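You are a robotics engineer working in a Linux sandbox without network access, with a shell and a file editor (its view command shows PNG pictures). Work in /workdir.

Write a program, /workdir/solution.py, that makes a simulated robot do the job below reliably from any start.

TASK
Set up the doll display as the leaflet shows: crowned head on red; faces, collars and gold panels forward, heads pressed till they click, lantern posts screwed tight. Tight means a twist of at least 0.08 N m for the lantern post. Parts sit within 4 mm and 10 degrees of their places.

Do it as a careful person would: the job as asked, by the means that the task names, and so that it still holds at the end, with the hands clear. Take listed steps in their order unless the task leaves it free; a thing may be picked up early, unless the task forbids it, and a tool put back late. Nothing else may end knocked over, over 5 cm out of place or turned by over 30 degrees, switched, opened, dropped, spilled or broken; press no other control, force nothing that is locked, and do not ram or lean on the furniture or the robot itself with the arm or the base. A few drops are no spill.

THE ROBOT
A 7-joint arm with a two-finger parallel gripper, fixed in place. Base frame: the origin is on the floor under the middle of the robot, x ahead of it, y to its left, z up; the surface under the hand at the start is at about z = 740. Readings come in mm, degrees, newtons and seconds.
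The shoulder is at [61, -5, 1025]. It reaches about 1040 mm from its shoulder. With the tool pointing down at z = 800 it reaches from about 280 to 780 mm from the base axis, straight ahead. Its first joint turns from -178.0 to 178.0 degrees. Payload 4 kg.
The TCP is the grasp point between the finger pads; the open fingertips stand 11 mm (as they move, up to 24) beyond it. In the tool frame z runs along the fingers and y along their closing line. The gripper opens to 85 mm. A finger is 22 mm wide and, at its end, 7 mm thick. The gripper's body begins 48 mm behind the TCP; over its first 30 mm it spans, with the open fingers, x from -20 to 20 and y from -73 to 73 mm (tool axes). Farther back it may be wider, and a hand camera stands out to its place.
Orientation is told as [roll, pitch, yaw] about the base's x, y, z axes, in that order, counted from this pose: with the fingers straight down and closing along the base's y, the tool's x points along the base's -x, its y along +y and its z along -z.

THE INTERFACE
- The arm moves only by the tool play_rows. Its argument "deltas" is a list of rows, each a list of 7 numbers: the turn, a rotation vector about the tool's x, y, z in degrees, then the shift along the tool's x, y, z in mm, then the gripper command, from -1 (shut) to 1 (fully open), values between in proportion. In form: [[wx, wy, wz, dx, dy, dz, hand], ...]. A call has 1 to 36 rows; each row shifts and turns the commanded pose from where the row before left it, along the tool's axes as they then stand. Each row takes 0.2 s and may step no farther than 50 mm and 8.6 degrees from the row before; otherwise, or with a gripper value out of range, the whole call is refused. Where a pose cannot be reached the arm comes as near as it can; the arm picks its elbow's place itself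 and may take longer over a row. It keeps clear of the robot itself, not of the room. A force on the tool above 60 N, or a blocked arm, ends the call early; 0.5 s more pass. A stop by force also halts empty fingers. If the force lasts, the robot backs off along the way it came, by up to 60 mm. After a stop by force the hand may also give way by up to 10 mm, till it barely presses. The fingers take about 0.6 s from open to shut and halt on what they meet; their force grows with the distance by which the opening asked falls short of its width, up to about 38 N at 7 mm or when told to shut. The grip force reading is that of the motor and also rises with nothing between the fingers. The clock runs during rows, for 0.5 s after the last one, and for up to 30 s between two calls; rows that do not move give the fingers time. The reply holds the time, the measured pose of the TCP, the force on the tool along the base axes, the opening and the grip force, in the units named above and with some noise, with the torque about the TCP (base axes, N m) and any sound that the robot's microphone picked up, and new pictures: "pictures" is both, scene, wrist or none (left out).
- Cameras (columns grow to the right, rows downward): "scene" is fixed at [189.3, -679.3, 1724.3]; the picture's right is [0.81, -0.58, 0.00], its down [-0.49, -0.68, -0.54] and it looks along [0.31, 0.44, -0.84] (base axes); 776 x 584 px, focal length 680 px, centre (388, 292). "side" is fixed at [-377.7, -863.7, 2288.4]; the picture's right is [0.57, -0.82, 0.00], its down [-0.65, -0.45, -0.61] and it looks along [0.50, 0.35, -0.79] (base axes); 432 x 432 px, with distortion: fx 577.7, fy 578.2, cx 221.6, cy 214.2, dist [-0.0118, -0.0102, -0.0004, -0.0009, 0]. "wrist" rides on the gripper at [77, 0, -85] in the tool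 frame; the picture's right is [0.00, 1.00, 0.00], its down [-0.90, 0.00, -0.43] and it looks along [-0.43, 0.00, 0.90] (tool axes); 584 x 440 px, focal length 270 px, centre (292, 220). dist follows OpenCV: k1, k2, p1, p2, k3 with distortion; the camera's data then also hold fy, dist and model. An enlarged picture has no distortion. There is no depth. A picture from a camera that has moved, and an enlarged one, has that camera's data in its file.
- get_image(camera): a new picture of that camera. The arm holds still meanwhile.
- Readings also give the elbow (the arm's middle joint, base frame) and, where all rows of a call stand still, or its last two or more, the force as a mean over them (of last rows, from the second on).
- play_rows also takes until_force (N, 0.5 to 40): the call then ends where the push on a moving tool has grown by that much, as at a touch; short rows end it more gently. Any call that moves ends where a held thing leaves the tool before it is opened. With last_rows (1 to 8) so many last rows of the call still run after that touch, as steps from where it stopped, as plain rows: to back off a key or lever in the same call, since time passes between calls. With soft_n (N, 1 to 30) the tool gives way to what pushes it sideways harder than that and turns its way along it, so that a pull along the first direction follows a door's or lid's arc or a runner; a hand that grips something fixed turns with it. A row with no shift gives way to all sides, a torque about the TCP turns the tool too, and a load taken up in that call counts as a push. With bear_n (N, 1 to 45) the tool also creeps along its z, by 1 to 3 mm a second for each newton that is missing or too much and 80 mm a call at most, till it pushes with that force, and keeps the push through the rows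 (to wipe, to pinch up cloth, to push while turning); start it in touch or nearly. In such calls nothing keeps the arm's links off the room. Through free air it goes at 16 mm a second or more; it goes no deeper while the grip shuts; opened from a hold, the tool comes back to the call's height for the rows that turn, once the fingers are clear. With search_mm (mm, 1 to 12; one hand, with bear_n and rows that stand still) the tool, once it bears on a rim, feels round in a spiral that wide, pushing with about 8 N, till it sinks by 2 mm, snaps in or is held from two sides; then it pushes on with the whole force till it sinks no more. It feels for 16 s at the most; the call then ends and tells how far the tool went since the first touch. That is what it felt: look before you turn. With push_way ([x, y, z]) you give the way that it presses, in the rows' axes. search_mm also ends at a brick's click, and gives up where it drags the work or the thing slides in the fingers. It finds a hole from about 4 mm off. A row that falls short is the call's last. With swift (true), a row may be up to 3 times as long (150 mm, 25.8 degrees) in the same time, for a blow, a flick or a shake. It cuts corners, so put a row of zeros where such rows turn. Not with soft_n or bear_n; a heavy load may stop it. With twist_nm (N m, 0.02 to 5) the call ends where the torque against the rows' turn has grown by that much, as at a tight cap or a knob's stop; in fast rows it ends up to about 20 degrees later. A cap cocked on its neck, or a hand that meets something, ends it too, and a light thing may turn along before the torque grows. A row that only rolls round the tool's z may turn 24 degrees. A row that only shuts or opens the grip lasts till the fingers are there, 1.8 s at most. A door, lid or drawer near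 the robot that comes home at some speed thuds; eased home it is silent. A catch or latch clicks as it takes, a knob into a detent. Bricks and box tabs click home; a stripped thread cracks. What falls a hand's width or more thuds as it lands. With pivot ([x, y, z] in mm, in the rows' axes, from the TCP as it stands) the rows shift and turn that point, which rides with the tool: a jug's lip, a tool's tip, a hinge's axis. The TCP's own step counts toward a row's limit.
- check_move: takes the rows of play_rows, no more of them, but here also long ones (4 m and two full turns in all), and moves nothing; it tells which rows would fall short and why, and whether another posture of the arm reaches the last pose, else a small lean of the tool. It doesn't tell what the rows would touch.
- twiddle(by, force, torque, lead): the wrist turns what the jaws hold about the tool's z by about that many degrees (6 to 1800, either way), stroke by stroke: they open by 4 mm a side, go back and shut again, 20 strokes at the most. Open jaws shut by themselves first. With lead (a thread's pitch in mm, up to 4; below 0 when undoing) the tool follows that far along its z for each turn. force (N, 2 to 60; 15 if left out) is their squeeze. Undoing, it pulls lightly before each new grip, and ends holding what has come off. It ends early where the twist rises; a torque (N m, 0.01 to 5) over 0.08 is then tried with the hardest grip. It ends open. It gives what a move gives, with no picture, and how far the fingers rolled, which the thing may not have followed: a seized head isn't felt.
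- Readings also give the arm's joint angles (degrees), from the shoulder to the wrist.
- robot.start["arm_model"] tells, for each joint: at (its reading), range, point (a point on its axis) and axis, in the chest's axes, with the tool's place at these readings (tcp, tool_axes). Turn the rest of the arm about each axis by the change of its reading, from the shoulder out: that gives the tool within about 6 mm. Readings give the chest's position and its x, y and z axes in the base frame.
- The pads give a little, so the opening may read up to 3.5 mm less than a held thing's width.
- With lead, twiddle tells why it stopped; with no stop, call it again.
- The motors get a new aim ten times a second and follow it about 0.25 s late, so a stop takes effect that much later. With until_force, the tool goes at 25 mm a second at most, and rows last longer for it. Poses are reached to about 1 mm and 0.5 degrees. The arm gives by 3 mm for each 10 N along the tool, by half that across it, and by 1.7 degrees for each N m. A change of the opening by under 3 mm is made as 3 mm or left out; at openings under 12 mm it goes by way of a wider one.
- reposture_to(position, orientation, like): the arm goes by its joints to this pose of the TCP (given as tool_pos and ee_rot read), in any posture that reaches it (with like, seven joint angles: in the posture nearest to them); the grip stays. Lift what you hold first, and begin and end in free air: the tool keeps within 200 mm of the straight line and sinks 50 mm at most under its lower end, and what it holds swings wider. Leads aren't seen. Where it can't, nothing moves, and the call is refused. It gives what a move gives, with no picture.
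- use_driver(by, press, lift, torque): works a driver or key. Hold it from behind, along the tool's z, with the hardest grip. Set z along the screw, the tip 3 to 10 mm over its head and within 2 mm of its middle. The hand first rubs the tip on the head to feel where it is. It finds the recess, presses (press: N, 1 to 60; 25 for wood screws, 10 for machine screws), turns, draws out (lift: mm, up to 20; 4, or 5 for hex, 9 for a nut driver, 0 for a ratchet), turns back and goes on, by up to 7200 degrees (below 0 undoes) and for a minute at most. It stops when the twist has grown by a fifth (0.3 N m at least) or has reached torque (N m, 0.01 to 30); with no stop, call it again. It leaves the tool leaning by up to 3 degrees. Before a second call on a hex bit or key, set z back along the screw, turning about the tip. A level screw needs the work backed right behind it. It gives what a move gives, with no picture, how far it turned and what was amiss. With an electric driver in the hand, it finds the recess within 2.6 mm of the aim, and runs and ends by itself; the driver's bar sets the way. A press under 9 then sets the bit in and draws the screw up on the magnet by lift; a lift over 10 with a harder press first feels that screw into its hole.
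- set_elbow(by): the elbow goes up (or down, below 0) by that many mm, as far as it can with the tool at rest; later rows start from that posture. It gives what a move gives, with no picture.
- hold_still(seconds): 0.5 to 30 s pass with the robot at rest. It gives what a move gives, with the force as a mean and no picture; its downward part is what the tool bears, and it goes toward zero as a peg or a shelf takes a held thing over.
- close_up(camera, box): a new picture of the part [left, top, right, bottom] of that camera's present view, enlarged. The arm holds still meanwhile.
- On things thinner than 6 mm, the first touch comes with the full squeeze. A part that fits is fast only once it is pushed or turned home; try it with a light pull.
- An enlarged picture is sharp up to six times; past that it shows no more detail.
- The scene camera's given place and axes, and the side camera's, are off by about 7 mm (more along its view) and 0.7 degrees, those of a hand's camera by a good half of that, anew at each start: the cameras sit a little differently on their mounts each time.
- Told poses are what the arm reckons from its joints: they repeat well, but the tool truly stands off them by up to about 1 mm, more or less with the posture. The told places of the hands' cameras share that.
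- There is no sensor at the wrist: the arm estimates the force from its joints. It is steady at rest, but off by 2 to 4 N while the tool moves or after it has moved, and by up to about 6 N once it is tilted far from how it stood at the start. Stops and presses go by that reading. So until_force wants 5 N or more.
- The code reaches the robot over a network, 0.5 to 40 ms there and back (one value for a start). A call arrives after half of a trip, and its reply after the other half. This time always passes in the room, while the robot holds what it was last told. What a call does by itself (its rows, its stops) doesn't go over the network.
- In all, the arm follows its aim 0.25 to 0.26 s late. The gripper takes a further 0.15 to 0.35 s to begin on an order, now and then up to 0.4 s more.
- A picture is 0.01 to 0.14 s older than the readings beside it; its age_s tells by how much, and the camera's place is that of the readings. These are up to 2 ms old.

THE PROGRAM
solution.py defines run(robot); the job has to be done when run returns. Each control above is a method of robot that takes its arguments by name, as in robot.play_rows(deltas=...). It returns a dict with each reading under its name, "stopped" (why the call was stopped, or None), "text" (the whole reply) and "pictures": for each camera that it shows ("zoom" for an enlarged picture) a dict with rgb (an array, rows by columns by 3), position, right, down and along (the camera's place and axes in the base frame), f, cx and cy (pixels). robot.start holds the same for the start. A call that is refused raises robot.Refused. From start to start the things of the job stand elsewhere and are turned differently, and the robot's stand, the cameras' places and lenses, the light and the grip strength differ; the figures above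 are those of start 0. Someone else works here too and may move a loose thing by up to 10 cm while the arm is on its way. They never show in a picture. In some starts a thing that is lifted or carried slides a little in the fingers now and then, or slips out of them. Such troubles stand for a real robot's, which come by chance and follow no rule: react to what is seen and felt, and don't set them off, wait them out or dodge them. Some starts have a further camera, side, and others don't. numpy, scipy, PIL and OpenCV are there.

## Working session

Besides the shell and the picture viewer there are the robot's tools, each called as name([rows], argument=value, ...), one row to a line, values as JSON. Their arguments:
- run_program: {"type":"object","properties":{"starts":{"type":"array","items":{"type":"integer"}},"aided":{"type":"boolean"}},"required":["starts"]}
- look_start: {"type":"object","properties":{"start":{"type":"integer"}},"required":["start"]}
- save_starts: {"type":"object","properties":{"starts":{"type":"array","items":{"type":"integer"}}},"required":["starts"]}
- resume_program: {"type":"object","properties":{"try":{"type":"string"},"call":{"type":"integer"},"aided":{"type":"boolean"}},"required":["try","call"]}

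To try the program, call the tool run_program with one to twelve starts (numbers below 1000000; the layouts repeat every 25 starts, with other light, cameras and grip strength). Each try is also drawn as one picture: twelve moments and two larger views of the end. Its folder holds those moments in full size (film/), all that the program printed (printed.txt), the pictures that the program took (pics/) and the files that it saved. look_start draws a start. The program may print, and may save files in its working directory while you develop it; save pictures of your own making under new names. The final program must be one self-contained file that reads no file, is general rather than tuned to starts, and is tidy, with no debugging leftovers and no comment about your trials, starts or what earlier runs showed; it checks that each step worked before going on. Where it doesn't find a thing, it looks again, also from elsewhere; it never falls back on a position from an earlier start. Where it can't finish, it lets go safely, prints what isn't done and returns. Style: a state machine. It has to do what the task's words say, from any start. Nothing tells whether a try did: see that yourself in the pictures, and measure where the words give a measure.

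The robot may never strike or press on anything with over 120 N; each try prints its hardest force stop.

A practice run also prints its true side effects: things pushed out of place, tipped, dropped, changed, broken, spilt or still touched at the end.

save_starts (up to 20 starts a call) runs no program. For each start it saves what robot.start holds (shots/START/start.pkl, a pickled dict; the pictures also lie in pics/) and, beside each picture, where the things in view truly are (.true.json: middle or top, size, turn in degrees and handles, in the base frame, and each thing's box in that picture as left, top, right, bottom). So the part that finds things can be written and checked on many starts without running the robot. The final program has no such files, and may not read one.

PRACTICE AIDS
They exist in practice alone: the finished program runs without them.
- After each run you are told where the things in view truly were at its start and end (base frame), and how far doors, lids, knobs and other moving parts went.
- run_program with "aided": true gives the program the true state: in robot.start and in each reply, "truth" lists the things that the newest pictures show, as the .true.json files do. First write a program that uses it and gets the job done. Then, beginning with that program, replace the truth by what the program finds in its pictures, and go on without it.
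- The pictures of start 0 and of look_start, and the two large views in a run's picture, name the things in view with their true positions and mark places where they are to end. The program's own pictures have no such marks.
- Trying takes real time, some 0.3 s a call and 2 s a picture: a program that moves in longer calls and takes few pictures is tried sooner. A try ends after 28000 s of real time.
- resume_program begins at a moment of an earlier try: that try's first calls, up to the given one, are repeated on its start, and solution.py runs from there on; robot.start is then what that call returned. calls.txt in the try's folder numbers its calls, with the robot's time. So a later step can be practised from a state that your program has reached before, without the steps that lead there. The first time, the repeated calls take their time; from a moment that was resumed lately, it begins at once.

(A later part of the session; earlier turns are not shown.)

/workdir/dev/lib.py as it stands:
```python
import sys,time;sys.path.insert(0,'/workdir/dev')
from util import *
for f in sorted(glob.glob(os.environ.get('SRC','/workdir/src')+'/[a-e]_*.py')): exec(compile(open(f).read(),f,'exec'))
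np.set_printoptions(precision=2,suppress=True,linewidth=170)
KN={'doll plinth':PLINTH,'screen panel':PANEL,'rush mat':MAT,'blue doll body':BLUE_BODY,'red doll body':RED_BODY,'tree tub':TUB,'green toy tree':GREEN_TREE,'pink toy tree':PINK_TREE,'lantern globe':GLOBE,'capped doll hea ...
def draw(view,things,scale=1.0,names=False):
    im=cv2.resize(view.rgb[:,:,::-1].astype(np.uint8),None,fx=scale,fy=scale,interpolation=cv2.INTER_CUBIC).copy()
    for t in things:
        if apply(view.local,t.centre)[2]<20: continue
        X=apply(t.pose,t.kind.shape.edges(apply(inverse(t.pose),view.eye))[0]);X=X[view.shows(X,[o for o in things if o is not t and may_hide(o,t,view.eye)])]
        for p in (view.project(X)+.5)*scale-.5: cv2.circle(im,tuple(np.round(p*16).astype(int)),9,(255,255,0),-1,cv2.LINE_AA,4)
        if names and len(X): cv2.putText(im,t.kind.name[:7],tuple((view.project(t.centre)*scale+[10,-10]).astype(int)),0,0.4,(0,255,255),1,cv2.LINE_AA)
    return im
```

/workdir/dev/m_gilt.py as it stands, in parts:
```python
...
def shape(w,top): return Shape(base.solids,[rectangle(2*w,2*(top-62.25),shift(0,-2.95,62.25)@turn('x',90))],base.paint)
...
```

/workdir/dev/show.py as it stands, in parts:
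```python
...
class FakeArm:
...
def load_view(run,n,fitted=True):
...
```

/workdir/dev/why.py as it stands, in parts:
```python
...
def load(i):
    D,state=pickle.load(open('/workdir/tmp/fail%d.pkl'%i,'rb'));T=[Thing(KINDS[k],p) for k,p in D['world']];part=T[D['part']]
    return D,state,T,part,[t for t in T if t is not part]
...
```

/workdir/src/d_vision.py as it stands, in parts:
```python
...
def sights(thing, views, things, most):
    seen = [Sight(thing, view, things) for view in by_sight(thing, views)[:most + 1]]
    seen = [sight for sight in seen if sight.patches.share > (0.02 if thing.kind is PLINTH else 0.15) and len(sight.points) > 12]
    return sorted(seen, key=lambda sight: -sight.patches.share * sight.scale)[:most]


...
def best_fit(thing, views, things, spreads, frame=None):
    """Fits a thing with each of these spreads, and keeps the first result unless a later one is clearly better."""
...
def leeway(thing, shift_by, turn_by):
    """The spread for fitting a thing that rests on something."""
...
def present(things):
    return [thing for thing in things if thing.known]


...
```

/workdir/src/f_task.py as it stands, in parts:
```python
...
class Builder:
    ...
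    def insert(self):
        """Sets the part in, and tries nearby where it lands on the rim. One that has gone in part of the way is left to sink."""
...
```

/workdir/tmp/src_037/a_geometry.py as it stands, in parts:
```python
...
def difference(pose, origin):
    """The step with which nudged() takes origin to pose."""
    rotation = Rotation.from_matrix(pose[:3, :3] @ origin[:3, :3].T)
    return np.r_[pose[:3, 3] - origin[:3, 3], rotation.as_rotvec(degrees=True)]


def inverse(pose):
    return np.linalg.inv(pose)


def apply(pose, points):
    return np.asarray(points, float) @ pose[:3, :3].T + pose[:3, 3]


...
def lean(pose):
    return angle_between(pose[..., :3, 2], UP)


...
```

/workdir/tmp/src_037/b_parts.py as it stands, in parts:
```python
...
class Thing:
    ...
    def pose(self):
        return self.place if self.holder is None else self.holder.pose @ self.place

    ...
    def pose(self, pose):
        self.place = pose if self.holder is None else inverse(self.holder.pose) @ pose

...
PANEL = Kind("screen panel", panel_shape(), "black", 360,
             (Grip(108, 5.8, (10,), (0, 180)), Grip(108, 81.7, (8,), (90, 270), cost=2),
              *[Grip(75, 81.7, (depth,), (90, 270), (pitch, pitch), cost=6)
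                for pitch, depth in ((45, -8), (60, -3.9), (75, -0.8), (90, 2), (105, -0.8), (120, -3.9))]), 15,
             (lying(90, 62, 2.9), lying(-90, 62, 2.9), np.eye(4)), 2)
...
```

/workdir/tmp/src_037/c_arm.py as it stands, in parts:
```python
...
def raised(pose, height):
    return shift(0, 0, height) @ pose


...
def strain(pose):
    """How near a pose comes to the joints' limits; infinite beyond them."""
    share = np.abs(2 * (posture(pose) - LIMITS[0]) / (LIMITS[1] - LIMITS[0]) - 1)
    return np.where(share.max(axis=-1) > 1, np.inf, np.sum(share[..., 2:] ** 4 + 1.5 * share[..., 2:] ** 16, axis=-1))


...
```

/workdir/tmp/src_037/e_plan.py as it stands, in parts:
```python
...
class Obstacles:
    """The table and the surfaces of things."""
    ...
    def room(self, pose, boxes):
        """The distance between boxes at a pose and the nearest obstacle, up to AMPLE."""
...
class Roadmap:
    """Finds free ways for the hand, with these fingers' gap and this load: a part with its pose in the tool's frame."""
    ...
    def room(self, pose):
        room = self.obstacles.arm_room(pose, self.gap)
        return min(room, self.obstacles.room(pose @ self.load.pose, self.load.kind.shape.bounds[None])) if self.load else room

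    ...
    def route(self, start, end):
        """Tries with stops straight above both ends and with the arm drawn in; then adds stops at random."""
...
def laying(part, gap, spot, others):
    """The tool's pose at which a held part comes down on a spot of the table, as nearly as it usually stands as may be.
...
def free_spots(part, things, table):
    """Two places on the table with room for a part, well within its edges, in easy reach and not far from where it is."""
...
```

View /tmp/s.png

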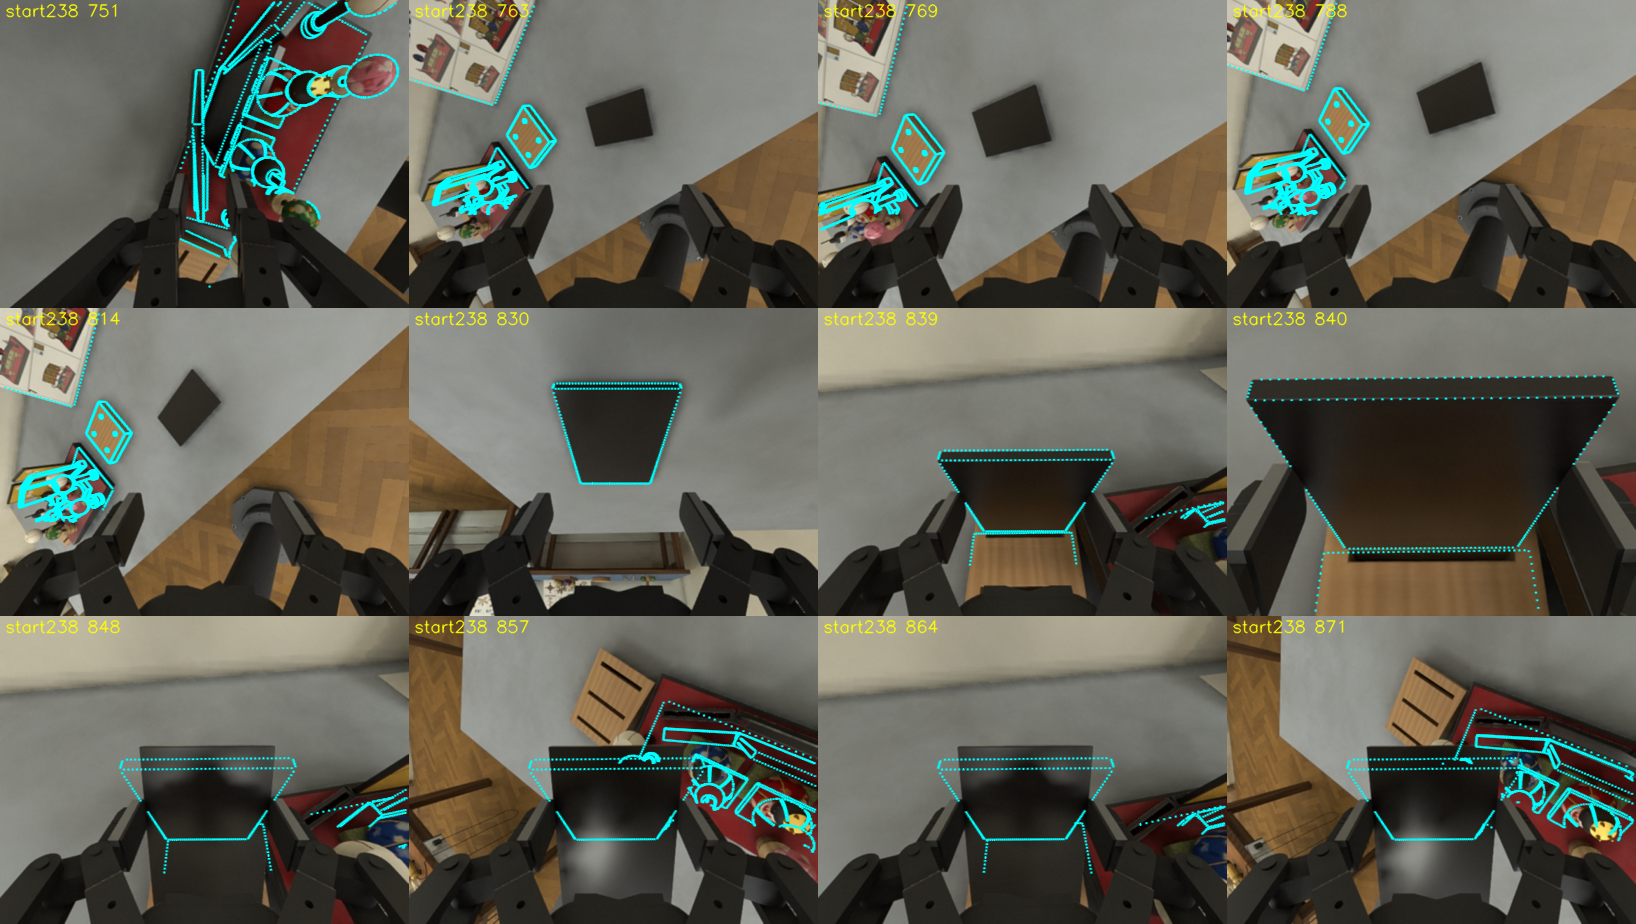

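```bash
cd /workdir/dev; cat > /tmp/o.py <<'EOF'
import sys;sys.path.insert(0,'/workdir/dev')
from show import *
for n in (596,616,655,675,695,698,701,716,736,740,748,751,763,767,769,788,814,818,839,848,857):
    v,T=load_view('038_start238',n,False);p=T[0];P=p.pose.copy()
    if not sights(p,[v],present(T),1): print(n,'-');continue
    q=best_fit(p,[v],present(T),[leeway(p,2,1),leeway(p,30,10)]);print(n,'%.2f'%q,difference(p.pose,P).round(1))
EOF
python /tmp/o.py; sed -n '750,764p' ../runs/038_start238/calls.txt; sed -n '/^ 749/,/^ 763/p' ../runs/038_start238/log.txt | cut -c1-250
```

```text
596 0.61 [ 0.1  0.5  0.  -0.   0.  -0.1]
616 0.59 [ 0.1 -0.1 -0.  -0.  -0.   0. ]
655 0.59 [-0.4 -0.4  0.   0.  -0.   0.2]
675 0.60 [-0.3  0.2  0.   0.  -0.   0.1]
695 0.60 [-0.3 -0.1  0.   0.  -0.   0. ]
698 0.61 [-0.5 -0.3  0.   0.  -0.   0.2]
701 0.63 [-0.4 -0.6  0.  -0.  -0.   0.3]
716 0.56 [ 0.2 -0.1  0.   0.  -0.  -0.2]
736 0.56 [ 0.1 -0.4  0.   0.  -0.  -0.1]
740 0.60 [-0.1 -0.2 -0.   0.  -0.   0. ]
748 0.54 [ 0.5  0.3 -0.  -0.  -0.   0.1]
751 0.64 [ 0.1 -0.1  0.   0.  -0.   0.3]
763 0.52 [33.8 21.2  0.  -0.  -0.  -5. ]
767 -
769 0.43 [ 3.4 17.3  0.   0.  -0.  -3.4]
788 0.53 [28.9 19.2 -0.   0.  -0.  -2.3]
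814 0.52 [30.6 19.2 -0.   0.   0.  -3.2]
818 -
839 0.62 [31.4 -5.2 -0.  -0.   0.  -0.2]
848 0.65 [24.2 17.6  0.  -0.   0.  -0.2]
857 0.66 [22.7 18.3  0.   0.  -0.  -1. ]
750 1198.3 s play_rows
751 1198.3 s get_image
752 1198.3 s close_up
753 1199.3 s play_rows
754 1200.8 s play_rows
755 1202.0 s play_rows
756 1203.8 s play_rows
757 1211.2 s play_rows
758 1214.9 s play_rows
759 1216.8 s play_rows
760 1217.9 s play_rows
761 1222.3 s play_rows
762 1224.0 s play_rows
763 1224.0 s get_image
764 1225.8 s play_rows
 749  1192   found screen panel [686.7  83.8 828. ] lean 121 askew [743, 746, 749]
 749  1192   pinpoint screen panel q=0.73 view [743, 746, 749] moved [ 0.  -0.1  0.1 -0.1  0.  -0. ]
 749  1192   lost [] askew ['screen panel'] cpu 6.6 mount [-1.4  1.3 -4.8  0.3 -0.2  0.2]
 749  1192 == choose 
 749  1192 == plan screen panel
 749  1192   plan pluck Grip(height=np.float64(52.52343750000003), width=np.float64(5.800000000000047), depths=(np.float64(9.0),), yaws=(), pitches=(0, 135), cants=(0,), cost=0) (np.float64(27.800000000000047), np.float64(27.800000000000047)) cpu 0.5
 749  1192 == approach screen panel
 752  1198   fit screen panel q=0.68 view [752] moved [ 0.9  0.4  0.  -0.2  0.8  0.6]
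 752  1198 == grip screen panel
 754  1199     play_ 9.0  F [1.6, -0.5, 2.0] Tz -0.13 gap 27.5 q3 9.8   
 755  1201     play_   F [0.4, -0.9, 2.4] Tz -0.19 gap 6.1 q3 9.9   
 756  1204 == plan screen panel
 756  1204   plan put_down Grip(height=np.float64(52.52343750000003), width=np.float64(5.800000000000047), depths=(np.float64(9.0),), yaws=(), pitches=(0, 135), cants=(0,), cost=0) (np.float64(27.800000000000047), np.float64(27.800000000000047)) cpu 
 756  1204 == put_down screen panel
 758  1211     play_ 7.0  F [0.2, 0.0, 1.9] Tz -0.31 gap 6.1 q3 -0.8   stopped in row 16: the force on the tool changed b
 759  1215     play_   F [-0.2, -0.6, 1.2] Tz -0.22 gap 16.8 q3 -0.6   
 760  1218 == search screen panel
 762  1222     play_   F [1.4, 1.9, 0.6] Tz -0.28 gap 84.8 q3 -12.8   
 776  1238   found screen panel [ 516.3 -439.9  742.8] lean 90  [770, 773, 776]
 776  1238   pinpoint screen panel q=0.74 view [770, 773, 776] moved [ 0.  0. -0. -0.  0.  0.]
 776  1238   lost [] askew [] cpu 8.1 mount [-1.4  1.3 -4.8  0.3 -0.2  0.2]
 776  1238 == choose 
 776  1238 == plan screen panel
 776  1238   plan rack w 81.7 gaps (85.0, 85.0) cost 15.9 tilt 45 45 cpu 0.1
 776  1238 == approach screen panel
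 778  1244     set_e   F [1.0, -0.9, -0.4] Tz -0.5 gap 84.8 q3 16.6 [ -14   62   17   68   35   62 -116]  
 779  1246   best_fit screen panel q=0.75 view [779] moved [ 0.1 -0.1 -0.6  0.2 -0.1  0.2]
 780  1246   pinpoint screen panel q=0.76 view [780] moved [-0.   0.   0.2 -0.1  0.1 -0. ]
 780  1246 == grip screen panel
 782  1247     play_ 9.0  F [-0.7, -2.1, 8.1] Tz -0.39 gap 85.3 q3 17.4   
 783  1249     play_   F [0.8, -2.2, 18.1] Tz -0.5 gap 0.0 q3 17.9   
 784  1251     play_   F [-0.2, -2.4, 0.3] Tz -0.48 gap 85.3 q3 18.1   
 785  1254   !! Trouble('the fingers did not close on it as they should') 
 785  1254 == recover screen panel
 785  1254 == search screen panel
 787  1258     set_e   F [1.9, 1.4, 1.3] Tz -0.28 gap 85.3 q3 -2.9 [-73  42  -3  67 -28  77  32]  
 792  1264   found screen panel [ 479.7 -465.7  742.4] lean 90  [788, 790, 792]
 801  1275   found screen panel [ 479.6 -465.7  742.5] lean 90  [795, 798, 801]
 801  1275   pinpoint screen panel q=0.74 view [795, 798, 801] moved [ 0.  0. -0. -0.  0. -0.]
 801  1275   lost [] askew [] cpu 5.8 mount [-1.4  1.3 -4.8  0.3 -0.2  0.2]
 801  1275 == choose 
 801  1275 == plan screen panel
 801  1275   plan rack w 81.7 gaps (85.0, 85.0) cost 15.1 tilt 45 45 cpu 0.1
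 801  1275 == approach screen panel
 803  1280     set_e   F [0.5, -1.7, 0.0] Tz -0.37 gap 85.3 q3 20.9 [ -14   58   21   79   36   50 -114]  
 804  1282   best_fit screen panel q=0.75 view [804] moved [-0.1 -0.3  0.6 -0.4  0.2  0.1]
 805  1282   pinpoint screen panel q=0.76 view [805] moved [-0.   0.1  0.1 -0.1  0.  -0. ]
 805  1282 == grip screen panel
 807  1284     play_ 9.0  F [0.8, -1.8, 0.7] Tz -0.37 gap 85.3 q3 21.8   
 808  1285     play_   F [1.2, -1.4, 1.0] Tz -0.53 gap 81.9 q3 22.0   
 809  1288 == carry screen panel
 810  1288     play_   F [0.4, -2.6, 0.2] Tz -0.42 gap 0.0 q3 20.6   stopped in row 4: the held thing left the tool; th
 810  1290   !! Trouble('it slipped out of the fingers') 
 810  1290 == recover screen panel
 811  1290     play_   F [0.4, -2.7, 0.4] Tz -0.43 gap 10.7 q3 20.6   
 811  1291 == search screen panel
 813  1295     play_   F [1.3, 3.7, 1.0] Tz -0.57 gap 84.8 q3 -30.1   
 818  1300   found screen panel [ 504.8 -430.4  742.4] lean 90  [814, 816, 818]
 820  1308     set_e   F [1.9, 2.9, 0.8] Tz -0.41 gap 84.8 q3 -2.2 [-70  42  -2  81 -32  62  38]  
 828  1314   found screen panel [ 504.8 -430.6  743. ] lean 90  [822, 825, 828]
 828  1314   pinpoint screen panel q=0.75 view [822, 825, 828] moved [ 0.  0.  0.  0. -0.  0.]
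 828  1314   lost [] askew [] cpu 7.2 mount [-1.4  1.3 -4.8  0.3 -0.2  0.2]
 828  1314 == choose 
 828  1314 == plan screen panel
 828  1314   plan rack w 81.7 gaps (85.0, 85.0) cost 14.7 tilt 30 60 cpu 0.1
 828  1314 == approach screen panel
 830  1321   best_fit screen panel q=0.9 view [830] moved [-0.4 -0.3 -0.3 -0.2  0.  -0.2]
 831  1321   pinpoint screen panel q=0.94 view [831] moved [ 0.1 -0.1 -0.  -0.1  0.   0. ]
 831  1321 == grip screen panel
 834  1322     play_ 9.0  F [0.8, -1.7, 2.2] Tz -0.24 gap 84.8 q3 4.3   
 835  1324     play_   F [0.7, -1.7, 2.3] Tz -0.24 gap 81.9 q3 4.3   
 836  1327 == carry screen panel
 838  1334     set_e   F [1.7, 2.0, -0.2] Tz -0.66 gap 81.9 q3 43.7 [ 68  57  44 103 -62 -15   5]  
 839  1340   best_fit rack q=0.68 view [839] moved [-16.8   3.8  -0.    0.    0.    0.4]
 840  1340   fit_held screen panel q=0.56 view [840] moved [-0.3  0.5  0.1 -0.   0.  -0.3]
 840  1340 == plan screen panel
 840  1340   plan rack w 81.7 gaps (85.0, 85.0) cost 6.6 tilt 60 60 cpu 0.0
 840  1340 == carry screen panel
 840  1340 == unwind screen panel
 844  1345     repos   F [2.1, 2.2, 0.6] Tz -0.37 gap 81.9 q3 37.1 [ 52  11  37  94 -22  30  18]  
 845  1347     repos   F [1.8, 2.5, 0.8] Tz -0.51 gap 81.9 q3 1.6 [25  8  2 92 -3 25  3]  
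 847  1354     set_e   F [2.0, 2.0, 1.4] Tz -0.62 gap 81.9 q3 23.5 [ 58  51  24 105 -69 -31  20]  
 848  1359   best_fit rack q=0.05 view [848] moved [ -0.5 -11.9   0.   -0.   -0.   -0.9]
 848  1359 == search screen panel
 848  1359 == unwind screen panel
 852  1364     repos   F [2.0, 2.9, 1.5] Tz -0.63 gap 81.9 q3 -37.5 [  -5   13  -38   90 -112  -15  117]  
 853  1367     repos   F [2.1, 3.0, 0.2] Tz -0.56 gap 81.9 q3 -29.3 [  1  12 -29  90 -81  -2  85]  
 854  1369     repos   F [3.0, 2.9, 2.5] Tz -0.29 gap 81.9 q3 -11.2 [ 16  10 -11  91 -38  12  40]  
 855  1373     repos   F [3.0, 4.4, 1.9] Tz -0.5 gap 81.9 q3 3.7 [28  8  4 92 -2 25  2]  
 861  1381   found rack [641.8 279.8 753. ] lean 0  [857, 859, 861]
 861  1381   lost [] askew [] cpu 1.4 mount [-1.4  1.3 -4.8  0.3 -0.2  0.2]
 861  1381 == choose 
 861  1381 == plan screen panel
 861  1381   plan rack w 81.7 gaps (85.0, 85.0) cost 6.5 tilt 30 60 cpu 0.0
 861  1381 == carry screen panel
 863  1386     set_e   F [2.1, 1.8, 0.8] Tz -0.54 gap 81.9 q3 43.5 [ 68  57  44 103 -64 -15   7]  
 864  1392   best_fit rack q=0.07 view [864] moved [ -0.3 -11.6   0.   -0.   -0.   -0.9]
 864  1392 == search screen panel
 864  1392 == unwind screen panel
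 868  1396     repos   F [2.4, 2.8, -0.6] Tz -0.59 gap 81.9 q3 37.8 [ 53  11  38  94 -22  29  18]  
 869  1399     repos   F [3.1, 4.0, -1.0] Tz -0.73 gap 81.9 q3 -0.2 [24  8  0 92  0 25  0]  
 875  1407   found rack [641.7 280.  753. ] lean 0  [871, 873, 875]
 875  1407   lost [] askew [] cpu 1.5 mount [-1.4  1.3 -4.8  0.3 -0.2  0.2]
 875  1407 == give_up screen panel
 875  1407 == put_down screen panel
 877  1415     play_ 7.0 [-824.    78.3   12.9   76.4   51.5   54.1] F [0.0, -1.7, 2.4] Tz -0.27 gap 70.3 q3 4.9  HEARD thud stopped in row 5: the held thing left the tool; th
 878  1416     play_   F [-0.2, -1.5, 1.7] Tz -0.31 gap 81.9 q3 5.0   
 880  1420 == report screen panel
 880  1420 end real 1779 cpu 182
```

```bash
cd /workdir; for d in runs/02[358]_* runs/03[0168]_*; do grep -n "left the tool" $d/log.txt | head -1 | while IFS=: read n rest; do echo "$d $(sed -n "1,${n}p" $d/log.txt | grep '==' | tail -1 | cut -c10-) $(echo $rest | grep -o 'row [0-9]*') | $(sed -n "$n,\$p" $d/log.txt | grep -m1 found | cut -c14-90)"; done; done; cat dev/hooks.py | head -80
```

```text
runs/025_start27 1 == grip lantern post row 3 | 
runs/025_start44 0 == carry lantern post row 31 | 
runs/030_start100 5 == screw lantern post row 12 | 
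runs/030_start105 6 == grip capped head row 3 | 
runs/030_start106 0 == carry mat row 9 | 
runs/031_start115 7 == grip lantern post row 3 | !! Trouble('it or the plinth was not found') 
runs/031_start117 2 == carry mat row 20 | 
runs/036_start207 6 == carry mat row 18 | found mat [720.1 256.2 763.1] lean 31 askew [283, 286, 289]
runs/036_start208 2 == screw lantern post row 12 | 
runs/038_start238 4 == grip screen panel row 3 | found screen panel [580.8 402.  802.3] lean 0  [486, 489, 492]


# ======== development hooks
import time, pickle, os, sys, traceback
np.set_printoptions(precision=1, suppress=True, linewidth=200)
LOG = open('log.txt', 'w', buffering=1); os.makedirs('v', exist_ok=True); DEV = dict(n=0, t0=time.time(), b=None)
LIMIT = 4200; PATCH = lambda b: None
KINDS = {k.name: k for k in list(globals().values()) if isinstance(k, Kind)}
def log(*a): print('%4d %5.0f' % (DEV['n'], DEV['b'].arm.reply.get('clock', 0)), *a, file=LOG)
def world(b):
    T = b.fixtures + b.parts
    return [(t.kind.name, t.place, None if t.holder is None else 'arm' if t.holder is b.arm else T.index(t.holder)) for t in T]
def wrap_state(name):
    f = getattr(Builder, name)
    def g(self):
        DEV['b'] = self; t = time.process_time(); log('==', name, self.job.kind.name if name != 'choose' else '')
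        if name in ('choose', 'carry', 'screw', 'inspect'):
            T = self.fixtures + self.parts
            pickle.dump(dict(world=world(self), jobs=[(T.index(j.part) if j.part else None, j.placed, j.done) for j in self.jobs], mount=self.camera.mount, tone=self.camera.tone, table=self.table, opening=self.arm.opening, state=name, job=self.jobs.index(self.job) if self.job in self.jobs else 0,
                             transfer=self.transfer and (self.job.kind.grips.index(self.transfer.grip) if self.transfer.grip in self.job.kind.grips else 0, self.transfer.grasp, self.transfer.goal, self.transfer.gaps),
                             goal=self.goal and (self.goal.place, self.goal.holder and T.index(self.goal.holder))), open('v/state%04d.pkl' % DEV['n'], 'wb'))
        try: r = f(self)
        except Exception as e:
            log('  !!', repr(e)[:300], '' if isinstance(e, Trouble) else traceback.format_exc()); raise
        if name == 'plan' and (self.goal is None or r == self.put_down): log('  plan', 'put_down' if self.holding else 'pluck', self.transfer.grip, self.transfer.gaps, 'cpu %.1f' % (time.process_time() - t))
        elif name == 'plan':
            tr = self.transfer; g = tr.grasp
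            log('  plan', self.goal.holder.kind.name if self.goal.holder else 'table', 'w', tr.grip.width, 'gaps', tr.gaps, 'cost %.1f' % tr.cost, 'tilt', round(180 - lean(self.job.part.pose @ g)), round(180 - lean(tr.goal @ g)), 'cpu %.1f' % (time.process_time() - t))
        if name in ('survey', 'search'): log('  lost', [t.kind.name for t in self.lost], 'askew', [t.kind.name for t in self.things if t.askew], 'cpu %.1f' % (time.process_time() - t), 'mount', difference(inverse(CAMERA) @ self.camera.mount, np.eye(4)))
        return r
    setattr(Builder, name, g)
for _n in 'survey search choose plan approach grip carry insert slot_in press release verify adjust_head put_down screw recover inspect give_up report unwind wiggle'.split(): wrap_state(_n)
def wrap_fit(name):
    f = globals()[name]
    def g(thing, views, things, *a, **k):
        top = sys._getframe(1).f_code.co_name not in ('best_fit', 'recognise', 'calibrate', 'fit_held', 'pinpoint'); before = thing.pose
        q = f(thing, views, things, *a, **k); views = views if isinstance(views, list) else [views]
        if top: log('  %s %s q=%s' % (name, thing.kind.name, q and round(q, 2)), 'view', [getattr(v, 'id', 0) for v in views][:3], 'moved', difference(thing.pose, before) if name != 'fit_held' else difference(inverse(views[0].tool) @ thing.pose, inverse(views[0].tool) @ before))
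        if top and len(views) == 1 and name != 'spin': DEV.setdefault('fits', []).append((views[0].id, thing.kind.name, before, thing.pose)); pickle.dump(DEV['fits'], open('v/fits.pkl', 'wb'))
        return q
    globals()[name] = g
for _n in ('fit', 'best_fit', 'pinpoint', 'fit_held'): wrap_fit(_n)
def wrap_cam(name):
    f = getattr(Camera, name)
    def g(self, *a):
        v = f(self, *a); v.id = DEV['n']; p = DEV['pic']
        pickle.dump(dict(pic=dict(jpg=cv2.imencode('.png', p['rgb'])[1], f=p['f'], cx=p['cx'], cy=p['cy']), pose=v.tool, gap=self.arm.gap, mount=self.mount, tone=v.tone, world=world(DEV['b'])), open('v/%04d.pkl' % v.id, 'wb'))
        return v
    setattr(Camera, name, g)
_disc = discover
def discover(lost, views, *a, **k):
    _disc(lost, views, *a, **k)
    for t in lost:
        if t.known and DEV['b'].set_up: log('  found', t.kind.name, t.centre, 'lean %.0f' % lean(t.pose), 'askew' * t.askew, [v.id for v in views][-3:])
wrap_cam('wide'); wrap_cam('zoom')
class Spy:
    def __init__(s, r): s.r = r; s.start = r.start; s.Refused = r.Refused
    def __getattr__(s, name):
        def g(**k):
            if time.time() - DEV['t0'] > LIMIT: raise KeyboardInterrupt('dev wall-clock guard')
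            r = getattr(s.r, name)(**k); DEV['n'] += 1
            if name in ('get_image', 'close_up'): DEV['pic'] = list(r['pictures'].values())[0]
            b = DEV['b']; extra = ''
            if name == 'play_rows' and 'until_force' in k and b.holding and b.goal:
                P = shift(*r['tool_pos']); P[:3, :3] = Rotation.from_euler('xyz', r['ee_rot'], degrees=True).as_matrix() @ FLIP[:3, :3]
                extra = difference(inverse(b.goal.pose) @ P @ b.job.part.place, np.eye(4))
            if name in ('set_elbow', 'reposture_to') or r.get('stopped') or r.get('heard') or 'until_force' in k or (name == 'play_rows' and not np.any(np.array(k['deltas'])[:, :6])):
                log('   ', name[:5], k.get('until_force', ''), extra, 'F', r['contact_force'], 'Tz', r['torque'][2], 'gap', r['finger_gap'], 'q3', r['joint angles'][2], np.round(r['joint angles']).astype(int) if name != 'play_rows' else '', 'HEARD ' + str(r['heard']) if r.get('heard') else '', str(r['stopped'] or '')[:50])
            return r
        return g
def restore(b, run, n):
    S = pickle.load(open('/workdir/runs/%s/v/state%04d.pkl' % (run, n), 'rb')); T = b.fixtures + b.parts; DEV['n'] = n
    for t, (_, place, h) in zip(T, S['world']): t.place, t.holder = place, None if h is None else b.arm if h == 'arm' else T[h]
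    for j, (p, placed, done) in zip(b.jobs, S['jobs']): j.part, j.placed, j.done = None if p is None else T[p], placed, done
    b.camera.mount, b.camera.tone, b.table, b.arm.opening, b.job, b.set_up = S['mount'], S['tone'], S['table'], S['opening'], b.jobs[S['job']], True
    if S['transfer']: b.transfer = Transfer(b.job.kind.grips[S['transfer'][0]], *S['transfer'][1:], 0)
    if S['goal']: b.goal = Thing(b.job.kind, S['goal'][0], None if S['goal'][1] is None else T[S['goal'][1]])
    b.jobs[-3:] = sorted(b.jobs[-3:], key=lambda job: job.seat[0, 3] * apply(inverse(b.plinth.pose), SHOULDER)[0])
    first = getattr(b, S['state']); b.survey = first; PATCH(b)
def run(robot):
```

```bash
cd /workdir/dev; cat > /tmp/o.py <<'EOF'
import sys;sys.path.insert(0,'/workdir/dev')
from show import *
v,T=load_view('038_start238',752,True);table=pickle.load(open('/workdir/runs/038_start238/v/end.pkl','rb'))[1]
p=[t for t in T if t.kind is PANEL and t.holder is None][0];others=[t for t in present(T) if t is not p]
tool=raised(v.tool,-55);place=inverse(tool)@p.pose
print('tool',tool[:3,3],180-lean(tool),'panel corners',apply(p.pose,PANEL.shape.hull).round(0))
R=Roadmap(Obstacles(others),6,Thing(PANEL,place))
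print([round(float(R.room(raised(tool,h))),1) for h in range(0,200,10)],[float(np.round(strain(raised(tool,h)),1)) for h in range(0,200,20)])
held=Thing(PANEL,place,FakeArm(raised(tool,55)))
end=raised(laying(held,6,free_spots(held,others,table)[0],others),25)
for k in range(3):
    R=Roadmap(Obstacles(others),6,Thing(PANEL,place));path=R.route(raised(tool,55),end)
    print([(tuple(P[:3,3].round().astype(int).tolist()),round(float(R.room(P)),1)) for P in path])
EOF
python /tmp/o.py; python show.py 038_start238 3 1 743 746 751 752 763r 857r
```

```text
tool [682.  100.8 848.6] 13.58459766713787 panel corners [[670. 109. 762.]
 [667. 108. 762.]
 [720.  19. 825.]
 [717.  18. 825.]
 [660. 152. 831.]
 [658. 150. 832.]
 [710.  61. 894.]
 [707.  60. 894.]
 [671. 111. 764.]
 [721.  20. 826.]
 [662. 151. 829.]
 [711.  61. 892.]
 [666. 108. 764.]
 [716.  18. 827.]
 [656. 149. 830.]
 [706.  58. 893.]
 [669. 112. 763.]
 [660. 152. 829.]
 [666. 110. 763.]
 [657. 151. 829.]
 [720.  18. 827.]
 [711.  59. 893.]
 [718.  17. 828.]
 [708.  58. 893.]]
[-2.2, -1.4, -1.1, -1.4, -1.2, -1.5, -1.3, -1.2, -1.3, -1.1, -1.4, 4.2, 12.7, 21.2, 29.6, 35.0, 35.0, 35.0, 35.0, 35.0] [0.1, 0.1, 0.1, 0.1, 0.2, 0.2, 0.3, 0.5, 0.7, 1.4]
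[((682, 101, 911), -1.0), ((682, 101, 919), -1.2), ((683, 101, 926), -0.9), ((683, 101, 934), -0.3), ((684, 101, 941), 0.1), ((684, 101, 949), 0.4), ((684, 101, 956), 2.2), ((684, 101, 964), 8.3), ((684, 101, 974), 16.8), ((682, 101, 994), 33.9), ((670, 102, 1027), 35.0), ((656, 103, 1060), 35.0), ((669, 69, 1048), 35.0), ((680, 33, 1036), 35.0), ((688, -3, 1025), 35.0), ((693, -40, 1013), 35.0), ((696, -77, 1002), 21.0), ((697, -100, 995), 26.0), ((696, -129, 986), 35.0), ((693, -163, 976), 35.0), ((688, -197, 966), 35.0), ((681, -230, 955), 35.0), ((671, -262, 945), 35.0), ((660, -293, 935), 35.0), ((647, -323, 925), 35.0), ((632, -350, 915), 35.0), ((616, -376, 905), 35.0), ((599, -400, 895), 35.0), ((580, -422, 886), 35.0), ((560, -442, 876), 35.0), ((540, -460, 866), 35.0), ((540, -460, 831), 24.4)]
[((682, 101, 911), -1.0), ((682, 101, 919), -1.2), ((683, 101, 926), -0.9), ((683, 101, 934), -0.3), ((684, 101, 941), 0.1), ((684, 101, 949), 0.4), ((684, 101, 956), 2.2), ((684, 101, 964), 8.3), ((684, 101, 974), 16.8), ((682, 101, 994), 33.9), ((670, 102, 1027), 35.0), ((656, 103, 1060), 35.0), ((669, 69, 1048), 35.0), ((680, 33, 1036), 35.0), ((688, -3, 1025), 35.0), ((693, -40, 1013), 35.0), ((696, -77, 1002), 21.0), ((697, -100, 995), 26.0), ((696, -129, 986), 35.0), ((693, -163, 976), 35.0), ((688, -197, 966), 35.0), ((681, -230, 955), 35.0), ((671, -262, 945), 35.0), ((660, -293, 935), 35.0), ((647, -323, 925), 35.0), ((632, -350, 915), 35.0), ((616, -376, 905), 35.0), ((599, -400, 895), 35.0), ((580, -422, 886), 35.0), ((560, -442, 876), 35.0), ((540, -460, 866), 35.0), ((540, -460, 831), 24.4)]
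[((682, 101, 911), -1.0), ((682, 101, 919), -1.2), ((683, 101, 926), -0.9), ((683, 101, 934), -0.3), ((684, 101, 941), 0.1), ((684, 101, 949), 0.4), ((684, 101, 956), 2.2), ((684, 101, 964), 8.3), ((684, 101, 974), 16.8), ((682, 101, 994), 33.9), ((670, 102, 1027), 35.0), ((656, 103, 1060), 35.0), ((669, 69, 1048), 35.0), ((680, 33, 1036), 35.0), ((688, -3, 1025), 35.0), ((693, -40, 1013), 35.0), ((696, -77, 1002), 21.0), ((697, -100, 995), 26.0), ((696, -129, 986), 35.0), ((693, -163, 976), 35.0), ((688, -197, 966), 35.0), ((681, -230, 955), 35.0), ((671, -262, 945), 35.0), ((660, -293, 935), 35.0), ((647, -323, 925), 35.0), ((632, -350, 915), 35.0), ((616, -376, 905), 35.0), ((599, -400, 895), 35.0), ((580, -422, 886), 35.0), ((560, -442, 876), 35.0), ((540, -460, 866), 35.0), ((540, -460, 831), 24.4)]
```

```bash
cd /workdir; cp -r src tmp/src_038; cat dev/t_odd.py; cat dev/dry.py; python dev/show.py 038_start238 2 1.4 603 609
```

```text
"""t_odd.py RUN n1 n2 .. : discover what is lost in these views"""
from show import *
import show
def trial(run,ns,verbose=True,name=None):
    V=[load_view(run,n,False) for n in ns];T=V[-1][1];V=[v for v,_ in V]
    table=pickle.load(open('/workdir/runs/%s/v/end.pkl'%run,'rb'))[1]
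    for t in T:
        if t.kind.name==name: t.place=t.holder=None
    lost=[t for t in T if t.place is None];t0=time.process_time()
    import lib
    rec=lib.recognise
    def spy(thing,views,things,rests,reach):
        p=apply(thing.pose,thing.kind.patch);q,sh=rec(thing,views,things,rests,reach)
        if verbose and q>.42: print('  ',thing.kind.name,p.round(),len(rests),'q %.2f sh %.2f'%(q,sh),thing.centre.round(),'lean %.0f'%lean(thing.pose),'ov %.2f'%overlap(thing,[t for t in things if t is not thing]))
        return q,sh
    lib.recognise=spy;discover(lost,V,T,table,False);lib.recognise=rec
    print(run,[(t.kind.name,t.known and (t.centre.round(1),round(lean(t.pose)),t.askew)) for t in lost],'cpu %.1f'%(time.process_time()-t0))
    ims=[]
    for t in lost:
        for v in by_sight(t,V)[:3] if t.known else ():
            k=float(np.clip(90/t.kind.shape.radius/v.scale(t.centre),.3,3));c=(v.project(t.centre)*k).astype(int);im=np.pad(draw(v,[t],k),((150,150),(150,150),(0,0)));ims.append(im[c[1]:c[1]+300,c[0]:c[0]+300])
    return ims
if __name__=='__main__':
    ims=[]
    for a in sys.argv[1:]:
        run,ns,*nm=a.split(':');ims+=trial(run,list(map(int,ns.split(','))),True,nm[0].replace('_',' ') if nm else None)
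    cv2.imwrite('/tmp/s.png',tile(ims,6))
"""dry.py [seed] layouts... : the state machine on a kinematic robot with perfect sight. seed>0 scatters the loose parts anew"""
import os;os.environ['OMP_NUM_THREADS']=os.environ['OPENBLAS_NUM_THREADS']='1'
import sys,glob,pickle,time,traceback
for f in sorted(glob.glob('/workdir/src/[a-f]_*.py')): exec(compile(open(f).read(),f,'exec'))
np.set_printoptions(precision=1,suppress=True,linewidth=170)
KINDS={k.name:k for k in list(globals().values()) if isinstance(k,Kind)}
WORLDS=pickle.load(open('/workdir/tmp/worlds.pkl','rb'));RNG=np.random.default_rng(0);VERBOSE=os.environ.get('V')
class Fake:
    class Refused(Exception): pass
    def __init__(s):
        s.T=tool_at((540,0,1110),180,20);s.gap=85;s.clock=0;s.rolled=0;s.least=(99,'');s.start=s.rep()
    def rep(s,**k):
        return {'clock':s.clock,'tool_pos':list(s.T[:3,3]),'ee_rot':list(Rotation.from_matrix((s.T@FLIP)[:3,:3]).as_euler('xyz',degrees=True)),'contact_force':[0,0,0],'torque':[0,0,0.3*(s.gap<25 and s.rolled>2*1500)],'finger_gap':s.gap,'joint angles':list(np.insert(posture(s.T),2,0)),'stopped':None,**k}
    def play_rows(s,deltas,until_force=None,**k):
        b=s.b;s.clock+=.5;others=Obstacles([t for t in b.things if t is not b.job.part])
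        for d in deltas:
            assert np.linalg.norm(d[3:6])<=50 and (np.linalg.norm(d[:3])<=8.6 or (np.abs(d[:2]).max()<1e-3 and abs(d[2])<=24)),d
            T=s.T@motion(np.r_[d[3:6],d[:3]]);q=posture(T);s.clock+=.2
            if q[2]<3 or q[2]>147 or q[4]>119 or abs(q[5])>180: return s.rep(**{'out of reach':1})
            if b.state=='slot_in' and until_force and not getattr(s,'dip',0)==b.job.states+1000*id(b.job): s.dip=b.job.states+1000*id(b.job);b.lean=round(lean(T@b.job.part.place))
            s.T=T;s.gap=(d[6]+1)*42.5
            if s.gap<1: s.gap=POST.grips[0].width if b.state=='screw' else b.transfer.grip.width
            s.rolled=(s.rolled+np.linalg.norm(d[:3]))*(b.state=='screw')
            s.least=min(s.least,(round(float(others.arm_room(T,s.gap)),1),b.state+' '+b.job.kind.name))
            if until_force and b.holding and b.state!='put_down':
                h=(T@b.job.part.place)[2,3]-b.goal.pose[2,3]-b.job.kind.proud*(b.goal.holder is b.plinth and until_force<15)
                if h<0: s.T=raised(T,-h);return s.rep(stopped='force',heard='snap' if until_force>15 else None)
        return s.rep()
    def set_elbow(s,by): return s.rep()
    def reposture_to(s,position,orientation,like=None): s.T=shift(*position);s.T[:3,:3]=Rotation.from_euler('xyz',orientation,degrees=True).as_matrix()@FLIP[:3,:3];return s.rep()
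def jiggle(t,s): t.pose=t.pose if t.holder is not None and not isinstance(t.holder,Arm) else nudged(t.pose,RNG.normal(size=6)*s)
def fit(*a,**k): return 0.8
def fit_held(part,*a): jiggle(part,[.4,.4,.4,.5,.5,.3]);return .8
Camera.wide=Camera.zoom=lambda *a:None
Builder.look_round=lambda s:None
Builder.refresh=lambda s,t,v:t and jiggle(t,[.3,.3,0,0,0,.1])
Builder.identify=lambda s,t,v:jiggle(t,[.5,.5,0,0,0,.3])
Builder.is_seated=lambda *a:True
def spin(*a): pass
_fv=front_views;FV=[]
def front_views(t,*a):
    r=_fv(t,*a);d=(inverse(t.pose)@r[0]@CAMERA)[:3,3]-t.kind.shape.centre;FV.append('%d@%d'%(angle_between(d,UP),bearing(*d[:2])));return r
def wrap_state(name):
    f=getattr(Builder,name)
    def g(self):
        self.state=name
        try: r=f(self)
        except Exception as e:
            self.notes.append('!%s %s: %s'%(name,self.job.kind.name,e))
            if not isinstance(e,Trouble): traceback.print_exc()
            if not hasattr(self,'first'): self.first=1;pickle.dump((dump(self),name),open('/workdir/tmp/fail%d.pkl'%self.layout,'wb'))
            raise
        if name=='plan' and (self.goal is None or r==self.put_down): self.notes.append('put_down' if self.holding else 'pluck')
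        elif name=='plan':
            tr=self.transfer;t=[round(180-lean(p@tr.grasp)) for p in (self.job.part.pose,tr.goal)]
            if VERBOSE: print(self.job.kind.name,self.goal.holder and self.goal.holder.kind.name,t,'cost %.1f'%tr.cost,tr.gaps)
        if name=='slot_in': self.notes.append('lean %d%s'%(self.lean,'w'*(self.transfer.grip.width>50)))
        if name=='release' and self.goal.holder is not self.plinth: self.notes.append('park %s %s'%(self.job.kind.name[-5:],self.goal.holder.kind.name if self.goal.holder else round(lean(self.goal.pose))))
        return r
    setattr(Builder,name,g)
for n in 'choose plan approach grip carry insert slot_in press release verify adjust_head put_down screw recover inspect give_up'.split(): wrap_state(n)
def dump(b):
    T=b.fixtures+b.parts
    return dict(world=[(t.kind.name,t.pose) for t in T],part=b.job.part and T.index(b.job.part),seat=b.job.seat,aim=b.arm.aim,gap=b.arm.gap,table=b.table,holding=b.holding,transfer=b.transfer and (b.transfer.grasp,b.transfer.goal,b.transfer.gaps))
def build(i,seed=0):
    w,table,_=WORLDS[i];r=Fake();b=r.b=Builder(r);b.table,b.set_up,b.notes,b.layout=table,True,[],i;b.survey=b.choose;w=list(w);rng=np.random.default_rng(seed*100+i)
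    for t in b.fixtures+b.parts:
        if t.kind is not PANEL: k=[n for n,_ in w].index(t.kind.name);t.place=w.pop(k)[1]
    b.jobs[-3:] = sorted(b.jobs[-3:], key=lambda job: job.seat[0, 3] * apply(inverse(b.plinth.pose), SHOULDER)[0])
    for t in b.parts if seed else ():
        if t.kind is not PANEL:
            P=t.place;others=KDTree(Obstacles([o for o in b.things if o is not t]).points[:,:2])
            for _ in range(30):
                t.place=nudged(P,[*rng.uniform(-60,60,2),0,0,0,rng.uniform(-180,180)]);pts=apply(t.place,t.kind.shape.hull)
                if others.query(Obstacles([t]).points[:,:2])[0].min()>15 and inset(table,t.centre)>40 and 270<np.linalg.norm((t.centre-SHOULDER)[:2])<800: break
            else: t.place=P
    return b
if __name__=='__main__':
    seed=int(sys.argv[1]);print_=print
    for i in map(int,sys.argv[2:]):
        b=build(i,seed);t0=time.process_time();print=print_ if VERBOSE else lambda *a,**k:None
        b.run();print=print_;notes=[n if (c:=b.notes.count(n))==1 else '%s x%d'%(n,c) for n in dict.fromkeys(b.notes)]
        print(i,'ok' if all(j.done for j in b.jobs) else 'FAIL','sim %d cpu %d'%(b.arm.robot.clock,time.process_time()-t0),'least',*b.arm.robot.least,'|','; '.join(notes),'front',*FV,flush=True);FV.clear()
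```

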